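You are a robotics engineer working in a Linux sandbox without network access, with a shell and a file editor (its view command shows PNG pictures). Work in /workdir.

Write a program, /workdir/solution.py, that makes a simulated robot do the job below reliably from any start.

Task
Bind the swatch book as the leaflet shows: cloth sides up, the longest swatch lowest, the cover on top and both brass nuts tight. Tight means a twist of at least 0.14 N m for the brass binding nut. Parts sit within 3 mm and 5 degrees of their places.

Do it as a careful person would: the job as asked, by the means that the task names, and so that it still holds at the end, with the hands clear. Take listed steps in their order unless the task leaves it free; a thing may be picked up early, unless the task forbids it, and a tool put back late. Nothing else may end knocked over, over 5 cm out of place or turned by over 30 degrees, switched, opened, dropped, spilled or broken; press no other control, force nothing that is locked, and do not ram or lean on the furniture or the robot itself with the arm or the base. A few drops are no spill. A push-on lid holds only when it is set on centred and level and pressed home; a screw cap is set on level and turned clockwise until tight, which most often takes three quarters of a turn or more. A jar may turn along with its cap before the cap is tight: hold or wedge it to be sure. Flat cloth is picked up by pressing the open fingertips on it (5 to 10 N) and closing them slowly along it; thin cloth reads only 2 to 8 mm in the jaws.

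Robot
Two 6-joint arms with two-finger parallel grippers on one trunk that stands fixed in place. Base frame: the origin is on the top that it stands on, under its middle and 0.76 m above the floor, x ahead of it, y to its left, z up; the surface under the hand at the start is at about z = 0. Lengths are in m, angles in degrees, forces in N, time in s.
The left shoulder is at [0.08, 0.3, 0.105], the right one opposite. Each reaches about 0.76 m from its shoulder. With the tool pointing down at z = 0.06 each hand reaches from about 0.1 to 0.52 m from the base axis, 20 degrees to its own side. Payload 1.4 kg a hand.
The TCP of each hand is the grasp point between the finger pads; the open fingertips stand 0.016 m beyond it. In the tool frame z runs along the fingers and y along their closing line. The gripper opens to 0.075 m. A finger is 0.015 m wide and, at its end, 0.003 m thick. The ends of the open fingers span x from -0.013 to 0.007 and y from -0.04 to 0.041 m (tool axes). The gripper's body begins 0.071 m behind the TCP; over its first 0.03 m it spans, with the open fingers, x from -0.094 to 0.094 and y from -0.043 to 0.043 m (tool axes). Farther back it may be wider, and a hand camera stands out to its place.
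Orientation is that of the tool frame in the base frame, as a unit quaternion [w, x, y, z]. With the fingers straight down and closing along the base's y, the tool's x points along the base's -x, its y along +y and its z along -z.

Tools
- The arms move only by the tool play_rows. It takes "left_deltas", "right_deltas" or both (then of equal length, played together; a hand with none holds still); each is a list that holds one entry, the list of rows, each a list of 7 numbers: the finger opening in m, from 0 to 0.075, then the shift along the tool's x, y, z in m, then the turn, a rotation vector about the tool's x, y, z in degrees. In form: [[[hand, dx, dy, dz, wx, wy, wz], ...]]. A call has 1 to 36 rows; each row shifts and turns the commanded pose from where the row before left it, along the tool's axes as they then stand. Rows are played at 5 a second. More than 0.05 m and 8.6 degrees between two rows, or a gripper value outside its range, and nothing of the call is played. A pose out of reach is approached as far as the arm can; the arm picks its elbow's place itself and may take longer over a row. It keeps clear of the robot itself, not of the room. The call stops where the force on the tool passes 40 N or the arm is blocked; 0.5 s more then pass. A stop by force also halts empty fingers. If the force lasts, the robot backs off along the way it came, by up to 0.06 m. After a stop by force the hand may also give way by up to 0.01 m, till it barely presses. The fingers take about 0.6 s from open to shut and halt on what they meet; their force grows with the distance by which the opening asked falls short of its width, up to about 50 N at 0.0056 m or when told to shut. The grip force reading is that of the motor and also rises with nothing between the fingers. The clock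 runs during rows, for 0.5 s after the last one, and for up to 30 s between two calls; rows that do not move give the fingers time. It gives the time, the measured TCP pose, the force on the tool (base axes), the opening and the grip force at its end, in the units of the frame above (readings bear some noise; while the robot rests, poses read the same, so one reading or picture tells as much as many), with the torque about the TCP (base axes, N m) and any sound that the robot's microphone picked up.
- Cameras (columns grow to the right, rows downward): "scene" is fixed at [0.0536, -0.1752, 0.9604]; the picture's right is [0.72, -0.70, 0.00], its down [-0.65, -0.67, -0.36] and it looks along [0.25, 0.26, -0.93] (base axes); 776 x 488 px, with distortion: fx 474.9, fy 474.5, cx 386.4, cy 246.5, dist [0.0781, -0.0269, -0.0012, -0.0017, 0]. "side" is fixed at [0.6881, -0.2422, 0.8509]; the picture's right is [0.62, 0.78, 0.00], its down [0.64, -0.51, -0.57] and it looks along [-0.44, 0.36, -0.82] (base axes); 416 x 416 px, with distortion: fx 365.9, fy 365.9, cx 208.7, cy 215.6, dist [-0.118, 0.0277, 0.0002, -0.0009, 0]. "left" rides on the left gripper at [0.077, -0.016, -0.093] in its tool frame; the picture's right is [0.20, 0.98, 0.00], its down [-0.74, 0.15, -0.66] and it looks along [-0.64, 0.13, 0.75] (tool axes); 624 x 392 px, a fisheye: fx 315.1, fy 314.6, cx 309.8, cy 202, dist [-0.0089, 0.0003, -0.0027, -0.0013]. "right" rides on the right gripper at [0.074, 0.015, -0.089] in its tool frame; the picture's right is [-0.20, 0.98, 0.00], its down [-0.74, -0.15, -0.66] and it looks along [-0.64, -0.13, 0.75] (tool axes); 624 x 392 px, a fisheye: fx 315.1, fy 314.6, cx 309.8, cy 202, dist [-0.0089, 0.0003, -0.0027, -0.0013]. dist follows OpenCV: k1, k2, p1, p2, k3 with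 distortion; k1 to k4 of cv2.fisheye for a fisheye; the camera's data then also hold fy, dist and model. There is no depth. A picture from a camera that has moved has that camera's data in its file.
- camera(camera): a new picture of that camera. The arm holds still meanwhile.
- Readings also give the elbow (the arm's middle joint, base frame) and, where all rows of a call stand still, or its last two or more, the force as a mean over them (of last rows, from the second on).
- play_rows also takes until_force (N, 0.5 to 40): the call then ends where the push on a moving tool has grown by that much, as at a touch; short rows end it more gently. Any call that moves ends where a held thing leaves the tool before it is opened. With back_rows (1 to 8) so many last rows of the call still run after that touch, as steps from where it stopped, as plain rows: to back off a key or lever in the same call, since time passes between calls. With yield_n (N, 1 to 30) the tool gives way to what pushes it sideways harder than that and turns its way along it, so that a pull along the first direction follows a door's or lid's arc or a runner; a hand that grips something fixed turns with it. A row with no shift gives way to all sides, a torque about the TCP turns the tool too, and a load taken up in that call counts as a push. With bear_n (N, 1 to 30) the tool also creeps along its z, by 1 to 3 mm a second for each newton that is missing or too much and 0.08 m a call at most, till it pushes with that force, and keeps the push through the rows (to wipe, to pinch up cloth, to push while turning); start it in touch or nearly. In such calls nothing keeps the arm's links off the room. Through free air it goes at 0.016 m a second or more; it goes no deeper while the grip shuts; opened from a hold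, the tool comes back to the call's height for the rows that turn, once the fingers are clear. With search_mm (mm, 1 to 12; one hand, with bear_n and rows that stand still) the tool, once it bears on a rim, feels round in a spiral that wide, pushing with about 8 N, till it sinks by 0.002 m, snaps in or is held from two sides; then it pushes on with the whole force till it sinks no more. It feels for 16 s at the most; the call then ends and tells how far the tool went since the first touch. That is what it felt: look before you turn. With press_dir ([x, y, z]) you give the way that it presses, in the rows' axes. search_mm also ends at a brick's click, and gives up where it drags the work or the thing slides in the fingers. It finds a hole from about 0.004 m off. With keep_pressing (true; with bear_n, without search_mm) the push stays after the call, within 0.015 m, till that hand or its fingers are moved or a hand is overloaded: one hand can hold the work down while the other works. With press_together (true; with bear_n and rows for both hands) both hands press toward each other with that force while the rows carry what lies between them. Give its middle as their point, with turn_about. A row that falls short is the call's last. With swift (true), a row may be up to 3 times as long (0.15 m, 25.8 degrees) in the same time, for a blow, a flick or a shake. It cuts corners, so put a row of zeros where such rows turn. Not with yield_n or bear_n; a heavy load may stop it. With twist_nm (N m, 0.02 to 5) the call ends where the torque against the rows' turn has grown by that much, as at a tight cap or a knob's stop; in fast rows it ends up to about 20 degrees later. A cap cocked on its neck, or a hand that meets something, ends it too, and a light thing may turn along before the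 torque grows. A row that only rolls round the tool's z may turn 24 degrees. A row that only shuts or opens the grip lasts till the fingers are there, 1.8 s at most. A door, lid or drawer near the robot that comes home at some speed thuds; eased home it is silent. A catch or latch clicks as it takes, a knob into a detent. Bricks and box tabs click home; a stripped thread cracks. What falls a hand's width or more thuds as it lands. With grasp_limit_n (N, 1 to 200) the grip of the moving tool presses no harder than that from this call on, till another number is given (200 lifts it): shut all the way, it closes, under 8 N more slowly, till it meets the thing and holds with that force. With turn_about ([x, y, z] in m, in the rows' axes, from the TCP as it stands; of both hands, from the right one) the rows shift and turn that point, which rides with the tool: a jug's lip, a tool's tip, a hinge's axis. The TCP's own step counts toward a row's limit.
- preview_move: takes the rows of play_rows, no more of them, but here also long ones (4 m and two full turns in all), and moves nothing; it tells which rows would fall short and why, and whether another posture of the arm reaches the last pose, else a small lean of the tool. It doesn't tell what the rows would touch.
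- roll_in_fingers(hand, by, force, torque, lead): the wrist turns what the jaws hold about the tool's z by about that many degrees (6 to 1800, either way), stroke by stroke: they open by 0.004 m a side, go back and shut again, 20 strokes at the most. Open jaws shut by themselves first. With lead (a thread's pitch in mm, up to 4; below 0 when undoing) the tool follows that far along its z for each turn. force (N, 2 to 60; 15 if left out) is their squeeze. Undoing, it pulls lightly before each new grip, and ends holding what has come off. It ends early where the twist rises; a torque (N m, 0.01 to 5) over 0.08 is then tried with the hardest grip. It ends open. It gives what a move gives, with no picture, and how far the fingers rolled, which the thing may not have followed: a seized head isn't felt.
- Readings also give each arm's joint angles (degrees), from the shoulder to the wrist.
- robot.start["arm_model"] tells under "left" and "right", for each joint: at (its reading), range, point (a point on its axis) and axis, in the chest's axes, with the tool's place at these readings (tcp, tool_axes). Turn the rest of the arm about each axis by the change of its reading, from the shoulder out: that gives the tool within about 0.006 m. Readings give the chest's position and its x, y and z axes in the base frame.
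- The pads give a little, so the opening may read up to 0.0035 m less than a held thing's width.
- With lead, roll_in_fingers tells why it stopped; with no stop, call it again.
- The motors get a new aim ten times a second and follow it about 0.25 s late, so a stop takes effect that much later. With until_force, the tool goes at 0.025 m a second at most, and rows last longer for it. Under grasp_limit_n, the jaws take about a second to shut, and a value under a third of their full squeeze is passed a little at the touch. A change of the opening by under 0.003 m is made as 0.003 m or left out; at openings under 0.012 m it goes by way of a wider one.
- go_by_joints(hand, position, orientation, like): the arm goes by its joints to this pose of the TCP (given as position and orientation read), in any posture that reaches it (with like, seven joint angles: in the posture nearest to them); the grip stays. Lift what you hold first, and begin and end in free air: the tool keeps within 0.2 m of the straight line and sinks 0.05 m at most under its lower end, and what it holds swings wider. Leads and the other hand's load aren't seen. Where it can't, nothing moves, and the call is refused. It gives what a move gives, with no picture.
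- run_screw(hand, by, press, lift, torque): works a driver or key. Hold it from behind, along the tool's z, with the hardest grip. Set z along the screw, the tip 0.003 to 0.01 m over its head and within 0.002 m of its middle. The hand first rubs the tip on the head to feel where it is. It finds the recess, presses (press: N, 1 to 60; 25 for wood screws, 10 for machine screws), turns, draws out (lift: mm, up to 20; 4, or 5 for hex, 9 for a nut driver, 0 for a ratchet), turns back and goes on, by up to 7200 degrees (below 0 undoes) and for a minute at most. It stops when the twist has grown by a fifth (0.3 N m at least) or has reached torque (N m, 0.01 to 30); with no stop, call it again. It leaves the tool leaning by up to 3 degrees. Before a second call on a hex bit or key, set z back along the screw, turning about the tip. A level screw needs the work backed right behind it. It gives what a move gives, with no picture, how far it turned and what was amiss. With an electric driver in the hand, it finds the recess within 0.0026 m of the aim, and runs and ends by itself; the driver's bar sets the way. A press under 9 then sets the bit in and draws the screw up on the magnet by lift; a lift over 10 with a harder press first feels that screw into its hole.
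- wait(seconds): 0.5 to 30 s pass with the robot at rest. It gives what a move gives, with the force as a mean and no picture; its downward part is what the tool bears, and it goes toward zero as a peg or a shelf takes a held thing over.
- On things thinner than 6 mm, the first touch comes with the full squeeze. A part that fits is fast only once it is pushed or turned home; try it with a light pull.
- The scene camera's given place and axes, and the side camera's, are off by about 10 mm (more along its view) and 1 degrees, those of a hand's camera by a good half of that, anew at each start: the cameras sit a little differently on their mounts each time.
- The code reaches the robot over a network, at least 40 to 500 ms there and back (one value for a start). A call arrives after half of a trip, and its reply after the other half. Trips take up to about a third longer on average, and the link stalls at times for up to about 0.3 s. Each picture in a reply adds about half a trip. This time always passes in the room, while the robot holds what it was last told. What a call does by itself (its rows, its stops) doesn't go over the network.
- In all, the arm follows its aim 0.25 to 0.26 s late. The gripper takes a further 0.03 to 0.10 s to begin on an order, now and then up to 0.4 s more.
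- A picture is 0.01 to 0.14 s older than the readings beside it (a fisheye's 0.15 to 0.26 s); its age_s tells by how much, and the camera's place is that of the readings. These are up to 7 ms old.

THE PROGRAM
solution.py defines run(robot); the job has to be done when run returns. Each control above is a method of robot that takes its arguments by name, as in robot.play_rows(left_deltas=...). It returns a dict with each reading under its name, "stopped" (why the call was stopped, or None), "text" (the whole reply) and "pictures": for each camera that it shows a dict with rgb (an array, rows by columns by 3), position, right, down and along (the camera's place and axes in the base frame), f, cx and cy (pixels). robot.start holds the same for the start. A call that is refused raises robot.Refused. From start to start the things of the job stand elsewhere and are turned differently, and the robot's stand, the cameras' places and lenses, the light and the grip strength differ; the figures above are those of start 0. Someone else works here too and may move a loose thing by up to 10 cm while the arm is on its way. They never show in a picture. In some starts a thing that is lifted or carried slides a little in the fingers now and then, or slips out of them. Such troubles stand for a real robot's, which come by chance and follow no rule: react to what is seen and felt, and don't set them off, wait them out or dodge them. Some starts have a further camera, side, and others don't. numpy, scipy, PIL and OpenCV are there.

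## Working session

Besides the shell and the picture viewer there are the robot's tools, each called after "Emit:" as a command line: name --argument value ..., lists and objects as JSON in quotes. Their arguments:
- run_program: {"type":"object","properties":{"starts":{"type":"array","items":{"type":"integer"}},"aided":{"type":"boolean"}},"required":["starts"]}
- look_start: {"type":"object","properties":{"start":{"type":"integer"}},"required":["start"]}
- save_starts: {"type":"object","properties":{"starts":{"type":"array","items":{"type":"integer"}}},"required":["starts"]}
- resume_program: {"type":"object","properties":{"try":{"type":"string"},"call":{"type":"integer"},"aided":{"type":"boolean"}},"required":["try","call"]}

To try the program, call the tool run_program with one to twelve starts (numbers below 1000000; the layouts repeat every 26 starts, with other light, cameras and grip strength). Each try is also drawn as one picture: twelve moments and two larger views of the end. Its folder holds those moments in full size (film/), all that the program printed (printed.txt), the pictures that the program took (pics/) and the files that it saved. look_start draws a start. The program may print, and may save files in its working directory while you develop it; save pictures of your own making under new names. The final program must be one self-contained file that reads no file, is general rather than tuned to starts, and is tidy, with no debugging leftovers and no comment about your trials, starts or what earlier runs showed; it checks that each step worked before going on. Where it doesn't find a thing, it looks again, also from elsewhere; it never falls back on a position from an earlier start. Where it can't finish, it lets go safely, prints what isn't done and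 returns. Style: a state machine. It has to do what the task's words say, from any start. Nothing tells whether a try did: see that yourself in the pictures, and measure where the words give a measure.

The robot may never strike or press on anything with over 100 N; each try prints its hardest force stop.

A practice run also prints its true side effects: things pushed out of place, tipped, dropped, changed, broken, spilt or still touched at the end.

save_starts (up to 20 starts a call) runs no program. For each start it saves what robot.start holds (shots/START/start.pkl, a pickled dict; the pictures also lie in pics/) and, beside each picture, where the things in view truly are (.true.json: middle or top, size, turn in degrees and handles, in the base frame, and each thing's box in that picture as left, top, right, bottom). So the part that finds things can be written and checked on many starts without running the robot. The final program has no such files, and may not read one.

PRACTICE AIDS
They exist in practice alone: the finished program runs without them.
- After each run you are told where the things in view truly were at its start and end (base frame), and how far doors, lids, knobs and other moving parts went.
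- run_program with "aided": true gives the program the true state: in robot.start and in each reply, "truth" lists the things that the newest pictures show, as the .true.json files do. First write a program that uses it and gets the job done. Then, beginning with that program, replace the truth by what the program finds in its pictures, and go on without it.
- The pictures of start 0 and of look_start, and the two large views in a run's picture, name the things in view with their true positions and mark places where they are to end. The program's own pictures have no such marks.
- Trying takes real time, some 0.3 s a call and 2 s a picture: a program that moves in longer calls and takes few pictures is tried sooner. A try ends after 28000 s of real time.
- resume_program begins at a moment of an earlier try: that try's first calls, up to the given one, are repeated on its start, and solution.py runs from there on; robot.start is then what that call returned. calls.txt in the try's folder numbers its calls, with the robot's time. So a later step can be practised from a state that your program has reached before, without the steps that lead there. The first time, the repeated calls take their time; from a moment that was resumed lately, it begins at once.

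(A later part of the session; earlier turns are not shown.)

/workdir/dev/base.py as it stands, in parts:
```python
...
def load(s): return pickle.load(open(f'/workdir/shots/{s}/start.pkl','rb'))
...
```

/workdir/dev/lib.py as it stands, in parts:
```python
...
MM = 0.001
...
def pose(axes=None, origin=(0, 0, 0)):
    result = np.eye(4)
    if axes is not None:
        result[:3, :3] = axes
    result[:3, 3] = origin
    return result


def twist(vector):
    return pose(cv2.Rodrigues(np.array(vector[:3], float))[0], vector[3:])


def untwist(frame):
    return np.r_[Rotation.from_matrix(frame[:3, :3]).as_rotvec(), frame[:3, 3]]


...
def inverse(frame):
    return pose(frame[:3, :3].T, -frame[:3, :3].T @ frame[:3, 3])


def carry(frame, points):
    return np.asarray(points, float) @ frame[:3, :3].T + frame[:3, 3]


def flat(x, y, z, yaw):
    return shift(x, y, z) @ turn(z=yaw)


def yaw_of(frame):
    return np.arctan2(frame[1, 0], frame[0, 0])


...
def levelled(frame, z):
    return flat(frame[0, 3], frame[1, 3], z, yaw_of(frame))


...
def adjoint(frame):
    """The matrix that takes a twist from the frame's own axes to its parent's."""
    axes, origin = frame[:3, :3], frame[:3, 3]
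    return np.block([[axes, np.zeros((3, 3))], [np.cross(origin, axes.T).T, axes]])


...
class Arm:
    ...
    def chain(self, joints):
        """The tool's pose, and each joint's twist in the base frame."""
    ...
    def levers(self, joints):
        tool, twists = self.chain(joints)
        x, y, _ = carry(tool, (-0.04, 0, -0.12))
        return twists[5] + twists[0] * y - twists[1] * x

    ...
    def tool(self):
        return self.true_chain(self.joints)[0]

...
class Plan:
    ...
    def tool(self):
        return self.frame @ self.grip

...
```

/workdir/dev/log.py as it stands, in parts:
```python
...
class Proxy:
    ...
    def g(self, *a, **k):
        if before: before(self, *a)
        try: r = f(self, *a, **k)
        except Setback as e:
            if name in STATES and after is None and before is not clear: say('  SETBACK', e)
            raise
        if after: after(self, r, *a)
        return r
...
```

```bash
cd /workdir && cat src/b_picture.py src/c_find.py
```

```text
# --------------------------------------------------------------------------------------------
# Pictures, and fitting outlines to their edges
# --------------------------------------------------------------------------------------------

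def camera_pose(data):
    axes = np.array([data["right"], data["down"], data["along"]]).T
    return pose(Rotation.from_matrix(axes).as_matrix(), data["position"])


@dataclass
class Fit:
    """An outline laid on a picture."""
    in_camera: np.ndarray
    information: np.ndarray
    matched: dict
    visible: dict
    score: float

    def share(self, *names):
        names = names or self.matched
        return sum(self.matched[name] for name in names) / max(1, sum(self.visible[name] for name in names))

    def count(self, *names):
        return sum(self.matched[name] for name in names or self.matched)

    def drawn_to(self, expected, doubt, size_doubt):
        """The pose, moved along the line of sight toward an expected one: size tells distance only roughly."""
        sight = np.r_[0, 0, 0, self.in_camera[:3, 3] @ self.in_camera[:3, :3]]
        pull = np.linalg.solve(doubt, sight)
        share = pull @ untwist(inverse(expected) @ self.in_camera) / (pull @ sight + size_doubt ** -2)
        return self.in_camera @ twist(-share * sight)


class Picture:
    def __init__(self, data, eye=None):
        self.data = data
        self.eye = camera_pose(data) if eye is None else eye
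        colour = cv2.cvtColor(data["rgb"].astype(np.float32) / 255, cv2.COLOR_RGB2Lab)
        self.lab = cv2.GaussianBlur(colour, (0, 0), 0.6)
        self.lens = np.zeros(colour.shape[:2], np.uint8)
        self.lens[2:-2, 2:-2] = 1
        if data.get("model") == "fisheye":
            rows, columns = np.indices(self.lens.shape)
            self.lens[np.hypot(columns - data["cx"], rows - data["cy"]) > 0.98 * data["f"]] = 0
        self.clear = self.lens.copy()

    def project(self, points):
        """Pixels of points that are given in the camera's frame."""
        x, y, z = np.moveaxis(points, -1, 0)
        k = np.r_[self.data.get("dist", ()), np.zeros(5)]
        if self.data.get("model") == "fisheye":
            radius = np.hypot(x, y) + 1e-12
            angle = np.minimum(np.arctan2(radius, z), 1.5)
            scale = angle * np.polyval([k[3], k[2], k[1], k[0], 1], angle ** 2) / radius
            u, v = x * scale, y * scale
        else:
            x, y = (np.clip(value / np.maximum(z, 1e-6), -1.2, 1.2) for value in (x, y))
            square = x * x + y * y
            scale = np.polyval([k[4], k[1], k[0], 1], square)
            u = x * scale + 2 * k[2] * x * y + k[3] * (square + 2 * x * x)
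            v = y * scale + k[2] * (square + 2 * y * y) + 2 * k[3] * x * y
        return np.stack([self.data["f"] * u + self.data["cx"],
                         self.data.get("fy", self.data["f"]) * v + self.data["cy"]], -1)

    def reach(self, in_camera, length):
        """How many pixels this length spans at a thing's place."""
        return max(3.0, self.data["f"] * length / np.linalg.norm(in_camera[:3, 3]))

    @staticmethod
    def sample(image, pixels, method=cv2.INTER_LINEAR):
        grid = np.asarray(pixels, np.float32)
        values = cv2.remap(image, grid.reshape(len(grid), -1, 2), None, method)
        return values.reshape(grid.shape[:-1] + image.shape[2:])

    def without(self, *bodies, mask=None):
        """The mask of usable pixels, less these convex bodies (points in the camera's frame)."""
        mask = (self.clear if mask is None else mask).copy()
        for body in bodies:
            hull = cv2.convexHull(self.project(body).round().astype(np.int32))
            cv2.fillConvexPoly(mask, hull, 0)
            cv2.polylines(mask, [hull], True, 0, 5)
        return mask

    def directions(self, points, tangents):
        pixels = self.project(points)
        along = self.project(points + 1e-4 * tangents) - pixels
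        along /= np.linalg.norm(along, axis=-1, keepdims=True) + 1e-12
        return pixels, along, np.stack([-along[..., 1], along[..., 0]], -1)

    def nearest_edges(self, points, tangents, reach, mask):
        """For each outline point, the best colour edge within `reach` pixels across the outline."""
        pixels, along, across = self.directions(points, tangents)
        steps = np.arange(-reach - 1, reach + 1.01, 0.5)
        grid = pixels[:, None] + steps[None, :, None] * across[:, None]
        profile = sum(self.sample(self.lab, grid + side * along[:, None], cv2.INTER_CUBIC) for side in (-1, 0, 1)) / 3
        slope = np.linalg.norm(profile[:, 2:] - profile[:, :-2], axis=2)
        steps, before, here, after = steps[2:-2], slope[:, :-2], slope[:, 1:-1], slope[:, 2:]
        usable = self.sample(mask, grid[:, 2:-2], cv2.INTER_NEAREST) > 0
        peaks = usable & (here >= before) & (here >= after) & (here > 1.5)
        score = peaks * np.sqrt(here) * np.exp(-0.5 * (steps / (0.8 * reach)) ** 2)
        best = (np.arange(len(points)), score.argmax(1))
        bend = before[best] - 2 * here[best] + after[best] - 1e-6
        offset = steps[best[1]] + 0.25 * (before[best] - after[best]) / bend
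        visible = usable[:, len(steps) // 2]
        return pixels + offset[:, None] * across, across, visible & (score[best] > 0), visible, here[best]

    def fit(self, outline, guess, doubt, reach=6, mask=None, start=None):
        """Refine a thing's pose in the camera's frame; `doubt` is the guess's covariance."""
        mask = self.clear if mask is None else mask
        prior = np.linalg.inv(doubt)
        found = guess if start is None else start
        for width in [wide for wide in (14, 10, 8, 6, 5, 4, 3, 3) if wide <= reach] + [2, 2, 2]:
            runs = outline(inverse(found)[:3, 3])
            points, tangents = np.hsplit(np.vstack(list(runs.values())), 2)
            edges, across, met, visible, strength = self.nearest_edges(
                carry(found, points), tangents @ found[:3, :3].T, width, mask)
            trust = met * strength ** 2 / (strength ** 2 + 9) / (0.5 * width) ** 2
            for _ in range(3):
                seen = carry(found, points)
                pixels = self.project(seen)
                error = np.sum((pixels - edges) * across, 1)
                pull = np.stack([np.sum((self.project(seen + 1e-6 * axis) - pixels) * across, 1) / 1e-6
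                                 for axis in found[:3, :3].T], 1)
                jacobian = np.hstack([np.cross(points, pull), pull])
                weight = trust / (1 + (error / (0.25 * width)) ** 2)
                information = jacobian.T @ (jacobian * weight[:, None])
                gradient = jacobian.T @ (weight * error) + prior @ untwist(inverse(guess) @ found)
                found = found @ twist(-np.linalg.solve(information + prior, gradient))
        names = np.repeat(list(runs), [len(run) for run in runs.values()])
        close = met & (np.abs(error) < 0.8)
        return Fit(found, information, {name: int(close[names == name].sum()) for name in runs},
                   {name: int(visible[names == name].sum()) for name in runs},
                   np.sum(close * strength / (strength + 8)))

    def best_fit(self, outline, guess, doubt, reach, starts, mask=None):
        return max((self.fit(outline, guess, doubt, reach, mask, start) for start in starts), key=lambda fit: fit.score)

    def best_shift(self, outline, guess, axes, extent, step, mask=None):
        """The guess, moved over a grid along two of its axes to where edges support it best."""
        mask = self.clear if mask is None else mask
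        points, tangents = np.hsplit(np.vstack(list(outline(inverse(guess)[:3, 3]).values())), 2)
        steps = np.arange(-extent, extent + step / 2, step)
        offsets = np.stack(np.meshgrid(steps, steps), -1).reshape(-1, 2) @ np.asarray(axes)
        pixels, _, across = self.directions(carry(guess, points + offsets[:, None]), tangents @ guess[:3, :3].T)
        soft = cv2.GaussianBlur(self.lab, (0, 0), 1.0)
        contrast = np.linalg.norm(self.sample(soft, pixels + 1.5 * across) - self.sample(soft, pixels - 1.5 * across), axis=2)
        support = np.where(self.sample(mask, pixels, cv2.INTER_NEAREST) > 0, contrast / (contrast + 8), 0.2)
        return guess @ shift(*offsets[support.sum(1).argmax()])


# --------------------------------------------------------------------------------------------
# Finding things anywhere on the bench
# --------------------------------------------------------------------------------------------

class LevelView:
    """A picture spread out on a level plane, as maps of edge strength for twelve directions."""
    CELL, DIRECTIONS, MARGIN, UNSEEN = 2 * MM, 12, 90, 0.15

    def __init__(self, picture, height):
        self.height = height
        xs, ys = (np.arange(low, high, self.CELL / 2) for low, high in BENCH)
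        grid = np.stack(np.broadcast_arrays(xs[:, None], ys[None, :], height), -1)
        pixels = picture.project(carry(inverse(picture.eye), grid))
        lab = cv2.pyrDown(picture.sample(picture.lab, pixels))
        clear = picture.sample(picture.clear, pixels, cv2.INTER_NEAREST)[::2, ::2]
        clear = cv2.erode(np.ascontiguousarray(clear), np.ones((5, 5), np.uint8))
        left, top, self.columns, self.rows = cv2.boundingRect(clear)
        self.corner = np.array([xs[2 * top], ys[2 * left]])
        window = np.s_[top:top + self.rows, left:left + self.columns]
        by_x, by_y = (slope[window] for slope in np.gradient(lab, axis=(0, 1)))
        angles = np.arange(self.DIRECTIONS) * np.pi / self.DIRECTIONS
        slopes = [np.linalg.norm(by_y * np.cos(angle) - by_x * np.sin(angle), axis=2) for angle in angles]
        self.maps = []
        for index, across in enumerate(slopes):
            edge = np.maximum(across - slopes[index - self.DIRECTIONS // 2], 0)
            edge = np.where(clear[window] > 0, edge / (edge + 2.5), self.UNSEEN)
            self.maps.append(np.pad(edge.astype(np.float32), self.MARGIN, constant_values=self.UNSEEN))

    def support(self, run, yaw):
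        """For each cell, the mean edge strength along a run that is laid there with this yaw."""
        axes = turn(z=yaw)[:2, :2].T
        cells = (run[:, :2] @ axes / self.CELL).round().astype(int) + self.MARGIN
        directions = ((np.arctan2(run[:, 4], run[:, 3]) + yaw) * self.DIRECTIONS / np.pi).round().astype(int)
        total = np.zeros((self.rows, self.columns), np.float32)
        for (row, column), direction in zip(cells, directions % self.DIRECTIONS):
            total += self.maps[direction][row:row + self.rows, column:column + self.columns]
        return total / len(run)

    def search(self, runs, yaws, count):
        """The poses at which all runs of an outline are best supported, the best first."""
        if not self.rows:
            return []
        best, best_yaw = np.zeros((2, self.rows, self.columns), np.float32)
        for yaw in yaws:
            score = np.prod([self.support(run, yaw) for run in runs], axis=0)
            best_yaw[score > best] = yaw
            best = np.maximum(best, score)
        best **= 1 / len(runs)
        peaks = np.argwhere((best >= cv2.dilate(best, np.ones((9, 9), np.uint8))) & (best > 1.8 * self.UNSEEN))
        peaks = sorted(map(tuple, peaks), key=lambda peak: -best[peak])[:count]
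        return [flat(*(self.corner + self.CELL * np.array(peak)), self.height, float(best_yaw[peak])) for peak in peaks]


class Face:
    """The top face of a thing, straightened out of a picture. Its coordinates are millimetres."""

    def __init__(self, picture, in_camera, x_range, y_range):
        self.x, self.y = np.meshgrid(np.arange(*x_range), np.arange(*y_range))
        pixels = picture.project(carry(in_camera, np.stack([self.x, self.y, 0 * self.x], -1) * MM))
        self.lab = cv2.GaussianBlur(picture.sample(picture.lab, pixels), (0, 0), 0.8)
        self.usable = picture.sample(picture.clear, pixels, cv2.INTER_NEAREST) > 0

    def difference(self, region):
        """How far each sample's colour is from the colour of this region."""
        return np.linalg.norm(self.lab - np.median(self.lab[region], axis=0), axis=2)

    def unevenness(self, region):
        """How far this region's colours stray from one colour, or else from a smooth shading."""
        x, y, colours = self.x[region], self.y[region], self.lab[region]
        terms = np.c_[np.ones(len(x)), x, y, x * x, x * y, y * y]
        shading = terms @ np.linalg.lstsq(terms, colours, rcond=None)[0]
        return min(np.percentile(np.linalg.norm(colours - smooth, axis=1), 80) for smooth in (np.median(colours, axis=0), shading))

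    def has_hole(self, x):
        distance = np.hypot(self.x - x / MM, self.y) * MM
        ring = (distance > HOLE_RADIUS + 2.5 * MM) & (distance < HOLE_RADIUS + 5.5 * MM)
        difference = self.difference(ring)
        return difference[distance < 0.7 * HOLE_RADIUS].max() > 1.75 * np.percentile(difference[ring], 75) + 1

    def cloth_end(self, low, high):
        """Where the cloth's colour stops in two lanes beside the middle line; NaN if that is hidden."""
        lanes = (np.abs(self.y[:, 0]) >= low) & (np.abs(self.y[:, 0]) < high)
        usable = self.usable[lanes]
        colours = (self.lab[lanes] * usable[..., None]).sum(0) / (usable.sum(0)[:, None] + 1e-6)
        for index in np.flatnonzero(self.x[0, 4:-9] > 40):
            if usable[:, index + 8].mean() < 0.3:
                break
            change = colours[index + 8] - colours[index]
            shading = colours[index] - colours[index - 8]
            if min(np.linalg.norm(change), np.linalg.norm(change - shading)) > 9:
                steps = np.linalg.norm(np.diff(colours[index + 3:index + 13], axis=0), axis=1)
                return (self.x[0, index + 3 + steps.argmax()] + 0.5) * MM
        return np.nan


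@dataclass(eq=False)
class Spot:
    """A sight of a loose part. A nut's length is 0, that of a plate with a hidden end NaN."""
    length: float
    frame: np.ndarray
    distance: float

    def mismatch(self, part):
        if np.isnan(self.length):
            return 10 * MM if part.length else np.inf
        error = abs(self.length - part.length)
        return error if error < (5.5 * MM if self.distance < 0.28 else 14 * MM) else np.inf

    def footprint(self):
        if self.length == 0:
            return carry(self.frame, Nut.footprint)
        return carry(self.frame, patch((SPINE, SPINE + np.fmin(self.length, LENGTHS[0])), WIDTH / 2))


def find_jig(picture):
    """The best fit of the jig, with the book's back in it, or None."""
    from_above = jig_outline(np.array([JIG_MIDDLE, 0, 1]))
    runs = [run[::2] for name in ("inner", "outer") for run in np.split(from_above[name], (32, 72))]
    fits = []
    for height in (-0.012, 0.009, 0.03):
        for frame in LevelView(picture, height).search(runs, np.arange(0, 180, 3) * DEG, 2):
            for yaw in (0, np.pi):
                guess = inverse(picture.eye) @ frame @ flat(JIG_MIDDLE, 0, -BACK_TOP, yaw) @ shift(-JIG_MIDDLE)
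                fits.append(picture.fit(lambda eye: jig_outline(eye) | posts_outline(BACK_TOP, (0, 1), eye),
                                        guess, ROUGHLY, picture.reach(guess, 3 * MM)))
    fits = [fit for fit in fits if min(fit.share("inner"), fit.share("outer")) > 0.65 and fit.count() > 150
            and max(fit.count("post 0"), fit.count("post 1")) > 24]
    return max(fits, key=Fit.count, default=None)


def find_plates(picture, height):
    hole_end = partial(plate_outline, LENGTHS[-1], with_end=False)
    runs = [run[::2] for run in hole_end(None).values()]
    for frame in LevelView(picture, height).search(runs, np.arange(0, 360, 3) * DEG, 14):
        guess = inverse(picture.eye) @ frame
        fit = picture.fit(hole_end, guess, ROUGHLY, picture.reach(guess, 3 * MM))
        face = Face(picture, fit.in_camera, (-45, 165), (-26, 27))
        cloth = (np.abs(face.x) < 33) & (face.y > -12) & (face.y < 23)
        shares = fit.share("near"), fit.share("far"), fit.share("spine")
        if (min(shares) > 0.3 and np.mean(shares) > 0.62 and face.unevenness(cloth) < 14
                and all(face.has_hole(x) for x in HOLES)):
            end = np.fmin(face.cloth_end(19, 24), face.cloth_end(0, 13) + LABEL)
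            yield Spot(end - SPINE, picture.eye @ fit.in_camera, np.linalg.norm(fit.in_camera[:3, 3]))


def find_nuts(picture, height):
    rim, bore = arc((0, 0, 0), NUT_RADIUS, 24), arc((0, 0, 0), NUT_BORE, 8)
    for frame in LevelView(picture, height).search([*np.split(rim, 3), bore], [0], 8):
        guess = inverse(picture.eye) @ frame
        fit = picture.fit(nut_outline, guess, ROUGHLY, picture.reach(guess, 2 * MM))
        face = Face(picture, fit.in_camera, (-17, 18), (-17, 18))
        radius = np.hypot(face.x, face.y)
        top, around = (radius > 4.5) & (radius < 9), (radius > 13) & (radius < 16)
        lightness = face.lab[..., 0]
        if (fit.share("rim") > 0.84 and fit.share("bore") > 0.45
                and lightness[radius < 2].min() < np.percentile(lightness[top], 25) - 4
                and np.percentile(face.difference(top)[around], 30) > 22):
            yield Spot(0.0, picture.eye @ fit.in_camera, np.linalg.norm(fit.in_camera[:3, 3]))
```

```bash
cd /workdir && cat dev/dbg.py dev/log.py dev/off.py && cat dev/t28.py dev/t29.py && ls runs | tail -30
```

```text
import pickle, time, sys, os
np.set_printoptions(precision=2, suppress=True, linewidth=200)
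LOG = sys.stdout if os.environ.get('REPLAY') else open('log.txt', 'w', buffering=1)
def say(*a): print(*a, file=LOG)
def show(T): v = untwist(T); return f"[{v[3]*1e3:.1f} {v[4]*1e3:.1f} {v[5]*1e3:.1f} | {np.degrees(v[0]):.1f} {np.degrees(v[1]):.1f} {np.degrees(v[2]):.1f}]"
def where(T): return f"({T[0,3]*1e3:.1f} {T[1,3]*1e3:.1f} {T[2,3]*1e3:.1f} yaw {np.degrees(yaw_of(T)):.1f} tilt {np.degrees(T[0,2]):.1f} {np.degrees(T[1,2]):.1f})"
def shares(f): return ' '.join(f"{k}:{f.matched[k]}/{f.visible[k]}" for k in f.matched)
def overlay(name, picture, *items, k=2):
    im = cv2.resize(picture.data['rgb'][..., ::-1], None, fx=k, fy=k, interpolation=cv2.INTER_CUBIC)
    for (outline, T), col in zip(items, ((0,255,0),(255,0,255),(255,255,0),(0,0,255))*9):
        X = np.vstack(list(outline(inverse(T)[:3,3]).values()))[:, :3]
        for u in picture.project(carry(T, X)):
            x, y = ((u+.5)*k-.5).round().astype(int); im[max(y,0):max(y+2,0), max(x,0):max(x+2,0)] = col
    cv2.imwrite(name+'.jpg', im)
def extra(r):
    return [x for x in r['text'].split('\n') if not any(x.startswith(k) for k in ('t:','left_','right_','chest','taken','left joints','right joints'))]
def true_of(robot, key, camera='left'):
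    r = robot.camera(camera=camera); return [(x['centre'], x['yaw'], x['tilt']) for x in r.get('truth', []) if key in x['name']]


# ---- dev logging
import copy, os
STATES = 'prepare locate_jig survey choose approach grasp set_down line_up thread lay_down inspect press start_nut wind_back run_down tighten check_nut revisit_nut recover finish'.split()
RECORD = None
MOST_SETBACKS = 5
class Proxy:
    def __init__(s, robot, n=0): s.r, s.n, s.start, s.Refused, s.t, s.truth, s.pics, s._p = robot, n, robot.start, robot.Refused, 0, [], 0, 0
    def __getattr__(s, name):
        def call(**k):
            s.n += 1; r = getattr(s.r, name)(**k); s.t = r.get('t', s.t)
            if RECORD: pickle.dump((s.n, name, {a: b for a, b in k.items() if 'deltas' not in a}, {**r, 'pictures': {c: {**p, 'rgb': None} for c, p in r.get('pictures', {}).items()}}), RECORD); RECORD.flush()
            if name == 'camera': s.truth = r.get('truth', [])
            elif name == 'preview_move': s.previews = getattr(s, '_p', 0) + 1; s._p = s.previews
            elif r['stopped'] or [x for x in extra(r) if x.strip()]: say('    !', s.n, name, {a: b for a, b in k.items() if 'deltas' not in a}, ' / '.join(extra(r))[:300])
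            return r
        return call
def checkpoint(B, name):
    robot = B.robot; B.robot = None
    for a in B.arms.values(): a.robot = None; a.reply = {k: v for k, v in a.reply.items() if k not in ('pictures', 'arm_model')}
    os.makedirs('cp', exist_ok=True); pickle.dump((name, B), open(f'cp/{robot.n}.pkl', 'wb'))
    B.robot = robot
    for a in B.arms.values(): a.robot = robot
def wrap(cls, name, before=None, after=None):
    if not hasattr(cls, name): return
    f = getattr(cls, name)
    def g(self, *a, **k):
        if before: before(self, *a)
        try: r = f(self, *a, **k)
        except Setback as e:
            if name in STATES and after is None and before is not clear: say('  SETBACK', e)
            raise
        if after: after(self, r, *a)
        return r
    g.__name__ = name; setattr(cls, name, g)
def enter(name):
    def before(B):
        say(f"{B.robot.t:6.1f} #{B.robot.n} {name} [{len(B.done)}] {B.arm.side}")
        if not os.environ.get('REPLAY'): checkpoint(B, name)
    return before
for n in STATES: wrap(Binder, n, enter(n))
def truly(B):
    out = []
    for x in B.robot.truth:
        if B.todo and (B.part.length and abs(x['size'][0] - B.part.length) < .002 and 'swatch' in x['name'] or not B.part.length and 'binding nut' in x['name']):
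            out.append(f"TRUE({x['centre'][0]*1e3:.0f} {x['centre'][1]*1e3:.0f} {x['centre'][2]*1e3:.0f} yaw {x['yaw']:.0f} tilt {x['tilt']})")
    return ' '.join(out)
def mid(B, T): return where(T @ shift(B.part.middle, 0, -B.part.height / 2))
LAST = {}
wrap(Picture, 'fit', None, lambda p, r, *a: LAST.setdefault('fits', []).append(r) if len(LAST.get('fits', [])) < 500 else None)
def clear(*a): LAST['fits'] = []
def best(): return max(LAST['fits'], key=lambda f: f.score)
wrap(Binder, 'notice', None, lambda B, r, *a: say('    seen', ' '.join(f"{s.length*1e3:.0f}@({s.frame[0,3]*1e3:.0f},{s.frame[1,3]*1e3:.0f},{s.frame[2,3]*1e3:.0f},{np.degrees(yaw_of(s.frame)):.0f})" for s in r)))
wrap(Binder, 'plan_for', None, lambda B, r, *a: say('    plan', r.arm.side, where(r.frame), 'SR'[int(r.grip[0,0] > 0)], round(np.degrees(np.arcsin(-r.grip[2,0]))), '' if r.direct else 'via stopover', f'over {overreach(r.arm, r.tool)*1e3:.0f}'))
wrap(Binder, 'measure', clear, lambda B, r, *a: say('    measure', mid(B, r), shares(best()), truly(B)))
wrap(Binder, 'measure_held', clear, lambda B, r, p: say('    held', '' if r else 'NOT SEEN', show(B.plan.grip @ B.held @ shift(B.part.middle) @ shift(-B.part.middle)), 'at', show(inverse(B.book() @ B.part.seat) @ B.arm.tool @ B.held), shares(best()), f"op {B.arm.opening*1e3:.1f}", truly(B)))
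wrap(Binder, 'see_book', clear, lambda B, r, *a: say('    book', where(B.arm.jig), 'back', show(B.back), shares(LAST['fits'][0]), '|', shares(LAST['fits'][1]) if len(LAST['fits']) in (2, 4) else '', '|', shares(max(LAST['fits'][-2:], key=lambda f: f.score)), truly_back(B)))
def truly_back(B): return ' '.join(f"BACK({x['centre'][0]*1e3:.0f} {x['centre'][1]*1e3:.0f} yaw {x['yaw']:.0f})" for x in B.robot.truth if 'book back' in x['name'])
wrap(Arm, 'settle', None, lambda A, r, goal, *a: say('    settled', show(inverse(goal) @ A.tool), 'trim', np.degrees(A.trim)))
_tick = Binder.tick_off
def tick(B):
    say('    DONE', B.part.name); return _tick(B)
Binder.tick_off = tick
wrap(Binder, 'lies_flat', clear, lambda B, r, p: say('    flat', r, shares(best()), show(inverse(B.book() @ B.part.seat) @ p.eye @ best().in_camera), truly(B)))
def turned(B, r, *a):
    A = B.arm; say('    turned', A.stopped, f'{B.turns:.2f}', where(inverse(B.book() @ B.part.seat) @ B.nut), f'j6 {np.degrees(A.joints[5]):.0f}', 'F', A.force, 'M', A.reply[f'{A.side}_wrist_torque'], f'op {A.opening*1e3:.1f}', A.reply[f'{A.side}_grip_force'])
wrap(Binder, 'turn_nut', None, turned)
wrap(Binder, 'see_nut', clear, lambda B, r, *a: say('    nut', r, where(inverse(B.book() @ B.part.seat) @ B.nut), 'in hand', (inverse(B.arm.tool) @ B.nut)[:3, 3] * 1e3, shares(best()), truly(B)))
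import types
_m = sys.modules['sol'] = types.ModuleType('sol')
for _n in 'Binder Arm Plate Nut Plan Spot Fit Picture plate_outline'.split():
    globals()[_n].__module__ = 'sol'; setattr(_m, _n, globals()[_n])
RESUME = None
def run(robot):
    global RECORD
    if not os.environ.get('REPLAY'):
        RECORD = open('replies.pkl', 'wb'); pickle.dump((0, 'start', {}, robot.start), RECORD)
    if RESUME:
        name, B = pickle.load(open(RESUME, 'rb')); B.robot = Proxy(robot, int(os.path.basename(RESUME)[:-4]))
        for a in B.arms.values(): a.robot = B.robot
        B.prepare = getattr(B, name)
        _cp = checkpoint
        def first():
            del B.prepare; return getattr(B, name)
        B.prepare = first
    else: B = Binder(Proxy(robot))
    B.run(); say('END', B.robot.t, B.robot.n, 'previews', B.robot._p, 'todo', len(B.todo))
"""offline access to a run: exec the library + dev logging, load checkpoints, replay replies"""
import os, sys, glob, json, pickle
os.environ['REPLAY']='1'
exec(compile(''.join(open(f).read() for f in sorted(glob.glob('/workdir/src/*.py'))+['/workdir/dev/dbg.py','/workdir/dev/log.py']),'lib_all','exec'))
def folder(run): return glob.glob(f'/workdir/runs/{run}*')[0] if not os.path.isdir(f'/workdir/runs/{run}') else f'/workdir/runs/{run}'
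def cp(run, n):
    have=sorted(int(os.path.basename(f)[:-4]) for f in glob.glob(folder(run)+'/cp/*.pkl')); n=max(k for k in have if k<=n)
    name,B=pickle.load(open(folder(run)+f'/cp/{n}.pkl','rb')); return name,B,n
def pic(run, file, B, opening=.075):
    d=json.load(open(folder(run)+f'/pics/{file}.json')); d['rgb']=cv2.imread(folder(run)+f'/pics/{file}.png')[...,::-1].copy()
    side=file.split('_')[1]
    if side not in B.arms: return Picture(d)
    a=B.arms[side]; read=camera_pose(d)@inverse(a.nominal_mount); a.joints=a.solve(read,a.posture(read)[0],a.chain)[0]; a.opening=opening; B.arm=a
    return a.picture_from(d)
class Replay:
    class Refused(Exception): pass
    def __init__(s, run, n=0):
        s.dir=folder(run); f=open(s.dir+'/replies.pkl','rb'); s.R=[]
        try:
            while True: s.R.append(pickle.load(f))
        except EOFError: pass
        s.start=s.R.pop(0)[3]; files=[f for f in sorted(glob.glob(s.dir+'/pics/*.png')) if not os.path.basename(f).startswith('000')]
        cams=[r for r in s.R if r[1]=='camera']; s.files={r[0]:f for r,f in zip(cams,files)}; s.seek(n)
    def seek(s,n): s.i=sum(r[0]<=n for r in s.R)
    def __getattr__(s, name):
        def call(**k):
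            if s.i>=len(s.R): raise SystemExit('replay ended')
            n,what,args,r=s.R[s.i]
            if name=='camera':
                while what!='camera':
                    for a in s.B.arms.values(): a.take(r)
                    s.i+=1; n,what,args,r=s.R[s.i]
                s.i+=1; c=args['camera']
                if c!=k['camera']: raise SystemExit(f'replay diverged at {n}')
                return {**r,'pictures':{c:{**r['pictures'][c],'rgb':cv2.imread(s.files[n])[...,::-1].copy()}}}
            if what=='camera': return [x for x in s.R[:s.i] if x[1]!='camera'][-1][3]
            s.i+=1; return r
        return call
def resume(run, n=None):
    if n is None: R=Replay(run); B=Binder(Proxy(R)); R.B=B; return B.prepare,B
    name,B,n=cp(run,n); R=Replay(run,n); R.B=B; B.robot=Proxy(R,n)
    for a in B.arms.values(): a.robot=B.robot
    return getattr(B,name),B
def steps(state, count):
    for _ in range(count):
        state=state()
        if not state: break
    return state
def at(run, n):
    """Binder and picture of camera call n"""
    R=Replay(run); n=min(x[0] for x in R.R if x[0]>=n and x[1]=='camera'); name,B,k=cp(run,n-1); B.robot=Proxy(R,n)
    for a in B.arms.values():
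        a.robot=B.robot; last=[x for x in R.R if x[0]<n and x[1]!='camera']
        if last: a.take(last[-1][3])
    _,_,args,r=[x for x in R.R if x[0]==n][0]; c=args['camera']; d={**r['pictures'][c],'rgb':cv2.imread(R.files[n])[...,::-1].copy()}; B.robot.truth=r.get('truth',[])
    if c not in B.arms: return B,Picture(d)
    B.arm=B.arms[c]; return B,B.arm.picture_from(d)
def view(p,*items,name='a',k=2):
    overlay('/tmp/ov',p,*items,k=k); cv2.imwrite(f'/workdir/v/{name}.png',cv2.imread('/tmp/ov.jpg'))
def bank(*patterns, states=None):
    for f in sorted(f for p in patterns for f in glob.glob(f'/workdir/dev/bank/{p}.pkl')):
        for e in pickle.load(open(f,'rb')):
            if states is None or e['state'] in states: yield e
def opened(e):
    a=pickle.loads(e['arm']); return a,a.picture_from({**e['data'],'rgb':cv2.imread(e['file'])[...,::-1].copy()})
"""collect per arm: sightings, mount fits and the true jig"""
exec(open('/workdir/dev/off.py').read())
import re
out=[]
for d in sorted(glob.glob('/workdir/runs/01[569]_*')):
    run=os.path.basename(d); log=open(d+'/log.txt').read()
    if run in ('016_start32','016_start42'): continue
    m=re.findall(r'BACK\((\d+) (\d+) yaw',log)
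    if not m: continue
    jy=min((.01,.06,.11,.16,.19),key=lambda y:abs(y-int(m[0][1])*MM))
    name,B,n=cp(run,10**6); R=Replay(run)
    cams={tuple(np.round(x[3][x[2]['camera']+'_position'],4)) if x[2]['camera']+'_position' in x[3] else None:x for x in R.R if x[1]=='camera'}
    # truth per sighting, by joints
    seq=[]; last=R.start
    for x in R.R:
        if x[1]=='camera' and x[2]['camera'] in B.arms:
            a=B.arms[x[2]['camera']]; a.take(last); seq.append((a.side,a.joints.copy(),x[3].get('truth',[])))
        elif x[1] not in('camera','preview_move'): last=x[3]
    for a in B.arms.values():
        if a.jig_sights<3: continue
        tr=[]
        for s in a.sightings:
            c=min((c for c in seq if c[0]==a.side),key=lambda c:np.abs(c[1]-s[0]).max())
            seen=a.true_chain(s[0])[0]@a.mount@s[2]; best=None
            if s[-1] is not None and s[-1]<.03:
                for x in c[2]:
                    if 'canvas swatch' in x['name'] or 'book cover' in x['name']:
                        T=flat(*x['centre'][:2],s[-1],x['yaw']*DEG)@shift(-x['size'][0]/2-SPINE)
                        if apart(T,seen)<.035: best=T
            tr.append(best)
        a.robot=None; out.append((run,a,flat(.28,jy+JIG_MIDDLE,0,-90*DEG),tr))
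pickle.dump(out,open('/tmp/cal.pkl','wb')); print(len(out))
for run,a,J,tr in out:
    e=np.array([((a.true_chain(s[0])[0]@a.mount@s[2])-T)[:2,3] for s,T in zip(a.sightings,tr) if T is not None]).reshape(-1,2)*1e3
    print(run,a.side[0],len(a.sightings),'jig',((a.jig-J)[:2,3]*1e3).round(),'parts',e.mean(0).round() if len(e) else '',np.degrees(a.calibration[:6]).round(1),a.calibration[7:11].round(2))
exec(open('/workdir/dev/off.py').read())
data=pickle.load(open('/tmp/cal.pkl','rb'))
def solve(a,J,tr,sd,mean):
    c=mean.copy()
    for it in range(6):
        N=np.diag(sd**-2.); g=N@(c-mean); cost=0
        for v,I in a.mount_fits: N[12:18,12:18]+=I; g[12:18]+=I@(c[12:18]-v)
        X=twist(c[18:24]); mount=a.nominal_mount@twist(c[12:18])
        for (q,lev,inc,I,h),T in zip(a.sightings,tr):
            tool,tw=a.chain(q+c[:6]+c[6:12]*lev); seen=tool@X@mount@inc
            goal=J if h is None else levelled(seen,h)
            if T is not None:
                goal=flat(T[0,3],T[1,3],h,yaw_of(seen)); I=I+np.diag([0,0,0,1,1,0])/(1.2*MM)**2
            e=untwist(inverse(goal)@seen); mv=adjoint(inverse(seen))@tw
            Jc=np.hstack([mv,mv*lev,adjoint(inverse(inc)),adjoint(inverse(mount@inc))])
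            m=e@I@e; W=I/max(1,np.sqrt(m/12)); cost+=min(m,2*np.sqrt(12*m)-12) if m>12 else m
            N+=Jc.T@W@Jc; g+=Jc.T@W@e
        c=c-np.linalg.solve(N,g)
    return c,cost/len(tr),N
if __name__=='__main__':
  for run,a,J,tr in data:
    if len(tr)<14 or not run.startswith('019'): continue
    sd=np.r_[[.06]*6,1e-6,.1,.1,.3,.3,1e-6,[.008]*3,[.006]*3,[1e-6]*6]; mean=np.r_[Arm.PRIOR[:18],np.zeros(6)]
    c,k,_=solve(a,J,tr,sd,mean); sd2=sd.copy(); sd2[18:]=[.05,.05,1e-6,.01,.01,.005]; c2,k2,_=solve(a,J,tr,sd2,mean)
    print(run[9:],a.side[0],f'{k:.1f}',np.degrees(c[:6]).round(1),c[7:11].round(2),f'|| {k2:.1f}',np.degrees(c2[:6]).round(1),c2[7:11].round(2),np.degrees(c2[18:20]).round(1),(c2[21:]*1e3).round(0))
015_start4
015_start5
015_start7
015_start9
016_start27
016_start30
016_start31
016_start32
016_start34
016_start35
016_start38
016_start39
016_start41
016_start42
016_start44
016_start50
017_start50
018_start50
019_start56
019_start57
019_start58
019_start61
019_start62
019_start64
019_start67
019_start68
019_start70
019_start72
019_start73
019_start76
```

```bash
cd /workdir && cat > dev/t30.py <<'EOF'
"""generic kinematic error study: a twist error before each joint and after the last, optional columns"""
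exec(open('/workdir/dev/off.py').read())
data=pickle.load(open('/tmp/cal.pkl','rb'))
def links(a,q):
    F=[np.eye(4)]
    for p,ax,an in zip(a.points,a.axes,q-a.home):
        R=cv2.Rodrigues(ax*an)[0]; F.append(F[-1]@pose(R,p-R@p))
    return F
def cols(a,q,lev):
    """base-frame twists for named extra parameters"""
    F=links(a,q); tool,tw=a.chain(q); C={}
    for k in range(7):
        for i,n in enumerate('xyz'):
            C[f's{k}{n}']=(np.r_[0,0,0,F[k][:3,i]],.01)
            p=carry(F[k],a.points[min(k,5)]); w=F[k][:3,i]
            C[f'r{k}{n}']=(np.r_[w,np.cross(p,w)],.02)
            C[f't{k}{n}']=(np.r_[w,np.cross(tool[:3,3],w)],.06)
    for j in range(6):
        C[f'g{j}']=(tw[:,j]*(q[j]-a.home[j]),.03)
        C[f'sin{j}']=(tw[:,j]*np.sin(q[j]),.03); C[f'cos{j}']=(tw[:,j]*np.cos(q[j]),.03)
    return C
def solve(a,J,tr,names,jsd=.06,pin=True):
    n=len(names); sd=np.r_[[jsd]*6,1e-6,.1,.1,.3,.3,1e-6,[.008]*3,[.006]*3,[cols(a,a.home,0)[k][1] for k in names]]; mean=np.r_[Arm.PRIOR[:18],np.zeros(n)]
    c=mean.copy()
    for it in range(5):
        N=np.diag(sd**-2.); g=N@(c-mean); cost=0
        for v,I in a.mount_fits: N[12:18,12:18]+=I; g[12:18]+=I@(c[12:18]-v)
        mount=a.nominal_mount@twist(c[12:18]); errs=[]
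        for (q,lev,inc,I,h),T in zip(a.sightings,tr):
            qq=q+c[:6]+c[6:12]*lev; tool,tw=a.chain(qq); C=cols(a,qq,lev) if n else {}
            X=np.array([C[k][0] for k in names]).reshape(n,6).T
            loc=adjoint(inverse(tool))@X@c[18:]; tool=tool@twist(loc)
            seen=tool@mount@inc; errs.append(untwist(inverse(a.chain(q)[0])@tool))
            goal=J if h is None else levelled(seen,h)
            if T is not None:
                goal=flat(T[0,3],T[1,3],h,yaw_of(seen)); I=I+np.diag([0,0,0,1,1,0])/(1.2*MM)**2
            e=untwist(inverse(goal)@seen); A=adjoint(inverse(seen)); mv=A@tw
            Jc=np.hstack([mv,mv*lev,adjoint(inverse(inc)),A@X])
            m=e@I@e; W=I/max(1,np.sqrt(m/12)); cost+=min(m,2*np.sqrt(12*m)-12) if m>12 else m
            N+=Jc.T@W@Jc; g+=Jc.T@W@e
        c=c-np.linalg.solve(N,g)
    return c,cost/len(tr),np.array(errs)
if __name__=='__main__':
    sel=[d for d in data if len(d[3])>=16 and d[0].startswith('019')]
    print(len(sel)); base=[solve(a,J,tr,[]) for _,a,J,tr in sel]
    for (run,a,J,tr),(c,k,e) in zip(sel,base): print(run[9:],a.side[0],len(tr),f'{k:.1f}',np.degrees(c[:6]).round(1),'pos err mean/rms',(np.linalg.norm(e[:,3:],axis=1).mean()*1e3).round(1),'ang',np.degrees(np.linalg.norm(e[:,:3],axis=1)).mean().round(1))
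    print(sel[0][1].axes.round(2),sel[0][1].points.round(3),np.degrees(sel[0][1].home))
    names=list(cols(sel[0][1],sel[0][1].home,0)); res=[]
    top=sorted(range(len(sel)),key=lambda i:-base[i][1])[:5]
    for nm in names:
        res.append((np.mean([solve(*sel[i][1:],[nm])[1] for i in top]),nm))
    print(np.mean([base[i][1] for i in top])); print([(round(k,1),n) for k,n in sorted(res)[:20]])
EOF
time python3 dev/t30.py
```

```text
17
56 l 35 10.3 [-0.3 -2.2  1.3 -1.1 -1.1  3. ] pos err mean/rms 3.7 ang 3.7
57 l 38 21.6 [-0.5  3.2 -2.3  2.8  2.9 -0.4] pos err mean/rms 12.0 ang 4.2
57 r 16 3.8 [ 0.3 -2.1  0.5 -0.9 -0.1  0.2] pos err mean/rms 2.2 ang 0.8
58 l 37 27.1 [ 1.2 -6.4  5.7 -4.6 -2.7  1. ] pos err mean/rms 15.8 ang 5.6
58 r 35 11.0 [-0.8  1.7 -3.3  2.8  0.8 -1.1] pos err mean/rms 12.1 ang 3.1
61 l 39 7.4 [ 0.3  1.1  1.   0.7  1.3 -1.6] pos err mean/rms 3.4 ang 2.4
61 r 17 6.8 [-0.6 -1.2 -1.   0.5 -0.2  1.4] pos err mean/rms 6.0 ang 2.3
62 l 45 18.3 [-0.9  2.4 -3.5  2.2  0.3 -3.1] pos err mean/rms 6.9 ang 3.3
64 l 37 25.4 [-1.8  3.  -2.6  3.8  1.2  0.7] pos err mean/rms 16.3 ang 5.1
64 r 16 9.4 [-1.  -0.5 -2.3  1.2 -0.5  1.4] pos err mean/rms 8.0 ang 2.9
67 l 32 3.9 [ 1.1 -1.   1.8 -0.5  2.6  2.5] pos err mean/rms 3.6 ang 3.2
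68 l 49 29.1 [-1.5  3.8 -2.9  2.8 -0.5 -5.9] pos err mean/rms 8.4 ang 5.4
70 l 47 5.4 [-0.2 -1.6  0.7 -0.3 -0.9 -0.3] pos err mean/rms 2.0 ang 1.1
72 l 41 8.0 [ 0.7  1.3 -0.5  0.9  1.6 -3.9] pos err mean/rms 4.7 ang 4.9
73 l 27 10.9 [-0.1  1.5 -1.3  1.6  2.  -1.1] pos err mean/rms 7.7 ang 2.8
73 r 19 8.3 [ 0.2 -2.4 -1.  -1.  -0.9 -2.2] pos err mean/rms 4.8 ang 2.8
76 l 46 8.8 [-1.7  1.3 -1.3  1.3 -2.4 -1.4] pos err mean/rms 3.3 ang 2.8
[[ 0.    0.   -1.  ]
 [ 0.01  1.    0.  ]
 [ 0.01  1.    0.  ]
 [ 0.01  1.    0.  ]
 [ 1.   -0.01 -0.02]
 [ 0.02  0.01  1.  ]] [[0.06 0.3  0.06]
 [0.08 0.3  0.1 ]
 [0.19 0.3  0.34]
 [0.44 0.3  0.36]
 [0.48 0.3  0.28]
 [0.44 0.3  0.25]] [ 0.38 25.11 75.77 80.02 89.62  0.34]
24.290478226162914
[(np.float64(6.3), 's0x'), (np.float64(16.8), 'sin0'), (np.float64(17.2), 'g0'), (np.float64(20.9), 'cos0'), (np.float64(21.5), 's1x'), (np.float64(21.6), 's4x'), (np.float64(21.8), 's5x'), (np.float64(22.2), 't2y'), (np.float64(22.2), 't4y'), (np.float64(22.2), 't3y'), (np.float64(22.2), 't1y'), (np.float64(22.5), 'r0y'), (np.float64(22.5), 's3x'), (np.float64(22.6), 't5y'), (np.float64(22.8), 'r4y'), (np.float64(23.2), 'r5y'), (np.float64(23.3), 's2y'), (np.float64(23.6), 's5y'), (np.float64(23.6), 's1y'), (np.float64(23.6), 's4y')]
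real	2m23.018s
user	2m23.138s
sys	0m0.036s
```

```bash
cd /workdir && cat > dev/t31.py <<'EOF'
exec(open('/workdir/dev/t30.py').read().split("if __name__")[0].replace("(np.r_[0,0,0,F[k][:3,i]],.01)","(np.r_[0,0,0,F[k][:3,i]],.03)"))
sel=[d for d in data if len(d[3])>=16]
out=[]
for run,a,J,tr in sel:
    c,k,e=solve(a,J,tr,['s0x','s0y','s0z'])
    q=a.home; lev=a.levers(q); d=(a.chain(q+c[:6])[0]-a.chain(q)[0])[:3,3]; d2=(a.chain(q+c[:6]+c[6:12]*lev)[0]-a.chain(q)[0])[:3,3]
    out.append((run,a,c))
    print(run[:3],run[9:],int(run[9:])%26,a.side[0],f'{k:.1f}',np.degrees(c[:6]).round(1),c[7:11].round(2),'shift',(c[18:]*1e3).round(),'home',(d*1e3).round(),(d2*1e3).round())
pickle.dump(out,open('/tmp/cal2.pkl','wb'))
EOF
time python3 dev/t31.py
```

```text
015 0 0 l 5.3 [ 0.2 -0.3  1.3 -1.2  0.9  0.6] [-0.02  0.08 -0.32 -0.27] shift [-5. -0.  2.] home [-0.  1. -4.] [ 5.  1. -1.]
015 0 0 r 8.8 [ 0.9 -2.1 -1.2  0.2  2.4 -1.8] [-0.08 -0.14 -0.15 -0.12] shift [4. 3. 1.] home [ 3. -3. 16.] [-4. -3.  0.]
015 1 1 l 3.1 [ 0.6 -1.   0.6  0.2  2.1  1.5] [-0.03  0.01 -0.11 -0.36] shift [ 2. -1.  1.] home [-3.  1.  3.] [-2.  1.  0.]
015 18 18 l 3.8 [-0.3 -1.2  1.5 -0.6 -0.9 -0.5] [-0.05  0.07 -0.22 -0.38] shift [-1.  1.  1.] home [-4. -1.  1.] [ 1. -1. -1.]
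015 2 2 l 4.4 [-0.3 -1.1  0.1  2.5  0.  -3. ] [-0.04 -0.04 -0.14 -0.46] shift [13. -4. -0.] home [-11.   4.   8.] [-13.   4.   2.]
015 21 21 l 3.9 [ 0.8 -0.4  0.4  1.   1.9  0.1] [-0.01 -0.04 -0.18 -0.48] shift [10. -0.  3.] home [-6.  1.  1.] [-8.  1. -2.]
015 21 21 r 6.1 [-0.1 -2.5 -1.  -1.3 -0.8 -2.7] [-0.09 -0.12 -0.09  0.27] shift [-3.  1. -0.] home [ 8. -1. 16.] [ 3. -1. -1.]
015 25 25 l 3.8 [-0.1 -1.1  0.5 -0.2 -0.5  0. ] [-0.05 -0.01 -0.05 -0.15] shift [2. 0. 2.] home [-1. -1.  4.] [-2. -1. -2.]
015 25 25 r 6.6 [ 0.3 -1.8 -1.7 -0.6  1.1  1.3] [-0.06 -0.11  0.01 -0.12] shift [-4.  1. -2.] home [ 8.  1. 16.] [ 3. -0.  3.]
015 7 7 l 9.2 [ 0.1 -1.5 -0.6  3.3 -0.2  0.3] [-0.06 -0.11  0.   -0.23] shift [18.  1. -1.] home [-12.  -1.  13.] [-17.  -1.   2.]
016 27 1 l 3.4 [ 0.7 -1.1  0.5 -0.1  2.2  1.7] [-0.04 -0.02 -0.11 -0.29] shift [ 3. -2.  3.] home [-1.  1.  5.] [-2.  1. -1.]
016 31 5 l 8.8 [ 1.  -0.4 -1.1  2.7  2.7  0.6] [-0.02 -0.14  0.05 -0.32] shift [16. -2.  2.] home [-7.  2.  8.] [-15.   2.  -1.]
016 31 5 r 4.1 [ 0.1 -1.7 -0.9 -0.8 -0.1  0. ] [-0.06 -0.1  -0.18 -0.31] shift [-2. -0. -0.] home [ 6.  1. 12.] [2. 1. 0.]
016 34 8 l 2.9 [-0.1 -0.8  0.7  1.3  0.2  0.4] [-0.03 -0.01 -0.16 -0.25] shift [ 8. -0.  1.] home [-8.  1.  3.] [-8.  1. -0.]
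016 35 9 l 7.4 [ 0.3  0.   1.3 -0.4  1.2 -1.4] [ 0.    0.03 -0.31  0.15] shift [ 3. -3.  4.] home [-3.  3. -5.] [-1.  3. -4.]
016 35 9 r 4.8 [-0.1 -2.2 -0.9  0.6 -0.2  1.7] [-0.08 -0.12 -0.11 -0.09] shift [ 4. -1. -0.] home [ 0.  1. 16.] [-5.  1.  1.]
016 38 12 l 4.0 [ 0.5 -0.4  0.8  4.5  0.4  2.3] [-0.02  0.04 -0.19 -0.42] shift [20.  3. -2.] home [-22.  -3.   4.] [-20.  -3.   4.]
016 38 12 r 3.1 [ 0.  -1.6 -1.4  1.3 -0.4  2.5] [-0.06 -0.14 -0.13  0.12] shift [ 7. -2. -0.] home [-1.  3. 15.] [-8.  3.  1.]
016 39 13 l 3.8 [-0.2 -0.2 -0.5  3.1 -1.4  2.1] [-0.01 -0.09 -0.15 -0.4 ] shift [17.  4.  1.] home [-11.  -4.   6.] [-16.  -4.   0.]
016 39 13 r 5.5 [ 0.8 -2.8 -0.5 -2.   2.5 -1.6] [-0.09 -0.13 -0.06  0.17] shift [-4.  4.  1.] home [ 9. -4. 16.] [ 4. -4. -1.]
016 41 15 l 6.4 [ 0.8 -1.4  1.  -1.3  2.6  2.1] [-0.05  0.01 -0.24 -0.38] shift [-1. -2.  2.] home [1. 2. 3.] [ 2.  2. -3.]
016 44 18 l 4.2 [-0.3 -1.4  0.7 -0.7 -0.9 -0.3] [-0.05  0.01 -0.21 -0.45] shift [-1.  0.  2.] home [-0. -0.  4.] [ 1. -0. -1.]
019 56 4 l 6.9 [-0.1 -0.6  1.6 -1.8 -1.1  3.1] [-0.01  0.05 -0.22 -0.35] shift [-3.  4.  3.] home [ 1. -5. -4.] [ 4. -5. -2.]
019 57 5 l 6.9 [ 0.9 -1.1  0.2  3.   2.6  0.8] [-0.05 -0.04 -0.03 -0.43] shift [15. -2. -0.] home [-13.   2.   8.] [-15.   2.   1.]
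019 57 5 r 3.7 [ 0.1 -1.7 -0.1 -0.7 -0.2  0. ] [-0.06 -0.03 -0.15 -0.61] shift [-2. -0. -1.] home [3. 1. 9.] [2. 1. 0.]
019 58 6 l 5.3 [-0.7 -0.9 -0.5 -4.7 -2.4 -0.6] [-0.03 -0.01 -0.1  -0.38] shift [-22.   1.  -0.] home [21. -2.  5.] [21. -2.  1.]
019 58 6 r 5.9 [ 0.5 -1.6 -0.2  2.4  0.5  0.1] [-0.06 -0.06 -0.06 -0.38] shift [13. -1. -0.] home [-10.   1.  11.] [-12.   1.   1.]
019 61 9 l 5.8 [ 0.3 -0.2  1.5  0.3  1.3 -1.4] [-0.01  0.09 -0.19 -0.1 ] shift [ 3. -3.  2.] home [-7.  3. -4.] [-2.  3. -1.]
019 61 9 r 4.9 [ 0.1 -2.  -0.1  0.3 -0.2  2.1] [-0.08 -0.08 -0.1  -0.53] shift [ 6. -1.  1.] home [-2.  3. 12.] [-5.  3. -1.]
019 62 10 l 6.1 [ 0.2 -1.4  0.   2.5  0.3 -2. ] [-0.06 -0.05 -0.1  -0.4 ] shift [14. -1.  0.] home [-11.   1.  10.] [-13.   1.   1.]
019 64 12 l 3.7 [ 0.5 -0.6  0.5  4.9  0.6  2.5] [-0.02  0.03 -0.13 -0.45] shift [20.  2. -4.] home [-22.  -3.   6.] [-20.  -3.   5.]
019 64 12 r 4.2 [-0.  -1.7 -1.2  1.4 -0.5  2.5] [-0.07 -0.12 -0.04 -0.62] shift [ 8. -2. -0.] home [-2.  3. 15.] [-8.  3.  1.]
019 67 15 l 3.3 [ 0.8 -0.7  1.6 -0.9  2.7  2.3] [-0.01  0.08 -0.21 -0.28] shift [-2. -1.  2.] home [-3.  1. -3.] [ 2.  1. -0.]
019 68 16 l 4.0 [-0.6 -1.3  2.   3.3 -0.5 -4.7] [-0.06  0.09 -0.3  -0.49] shift [17. -4. -0.] home [-12. -15.   1.] [ -9. -11.  -1.]
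019 70 18 l 5.1 [-0.3 -1.1  0.6 -0.7 -0.9 -0.4] [-0.05  0.01 -0.26 -0.46] shift [-1.  1.  2.] home [ 0. -1.  3.] [ 1. -1. -1.]
019 72 20 l 6.1 [ 0.6  0.1  0.7  0.3  1.7 -3.8] [ 0.    0.03 -0.13 -0.49] shift [ 3. -3.  2.] home [-4.  4. -3.] [-2.  4. -1.]
019 73 21 l 3.6 [ 0.7 -0.4  0.9  1.3  1.9 -0.2] [-0.01  0.01 -0.26 -0.46] shift [ 9. -0.  2.] home [-9.  1.  0.] [-8.  2. -1.]
019 73 21 r 7.6 [-0.  -2.2 -0.6 -1.7 -0.9 -2.4] [-0.09 -0.13  0.01 -0.59] shift [-2.  1.  3.] home [ 9.  1. 13.] [ 3.  1. -4.]
019 76 24 l 3.7 [-0.5 -0.3 -0.4  1.4 -2.6 -0.6] [-0.01 -0.05 -0.11 -0.41] shift [8. 3. 1.] home [-5. -4.  5.] [-7. -4.  1.]
real	0m11.269s
user	0m11.400s
sys	0m0.036s
```

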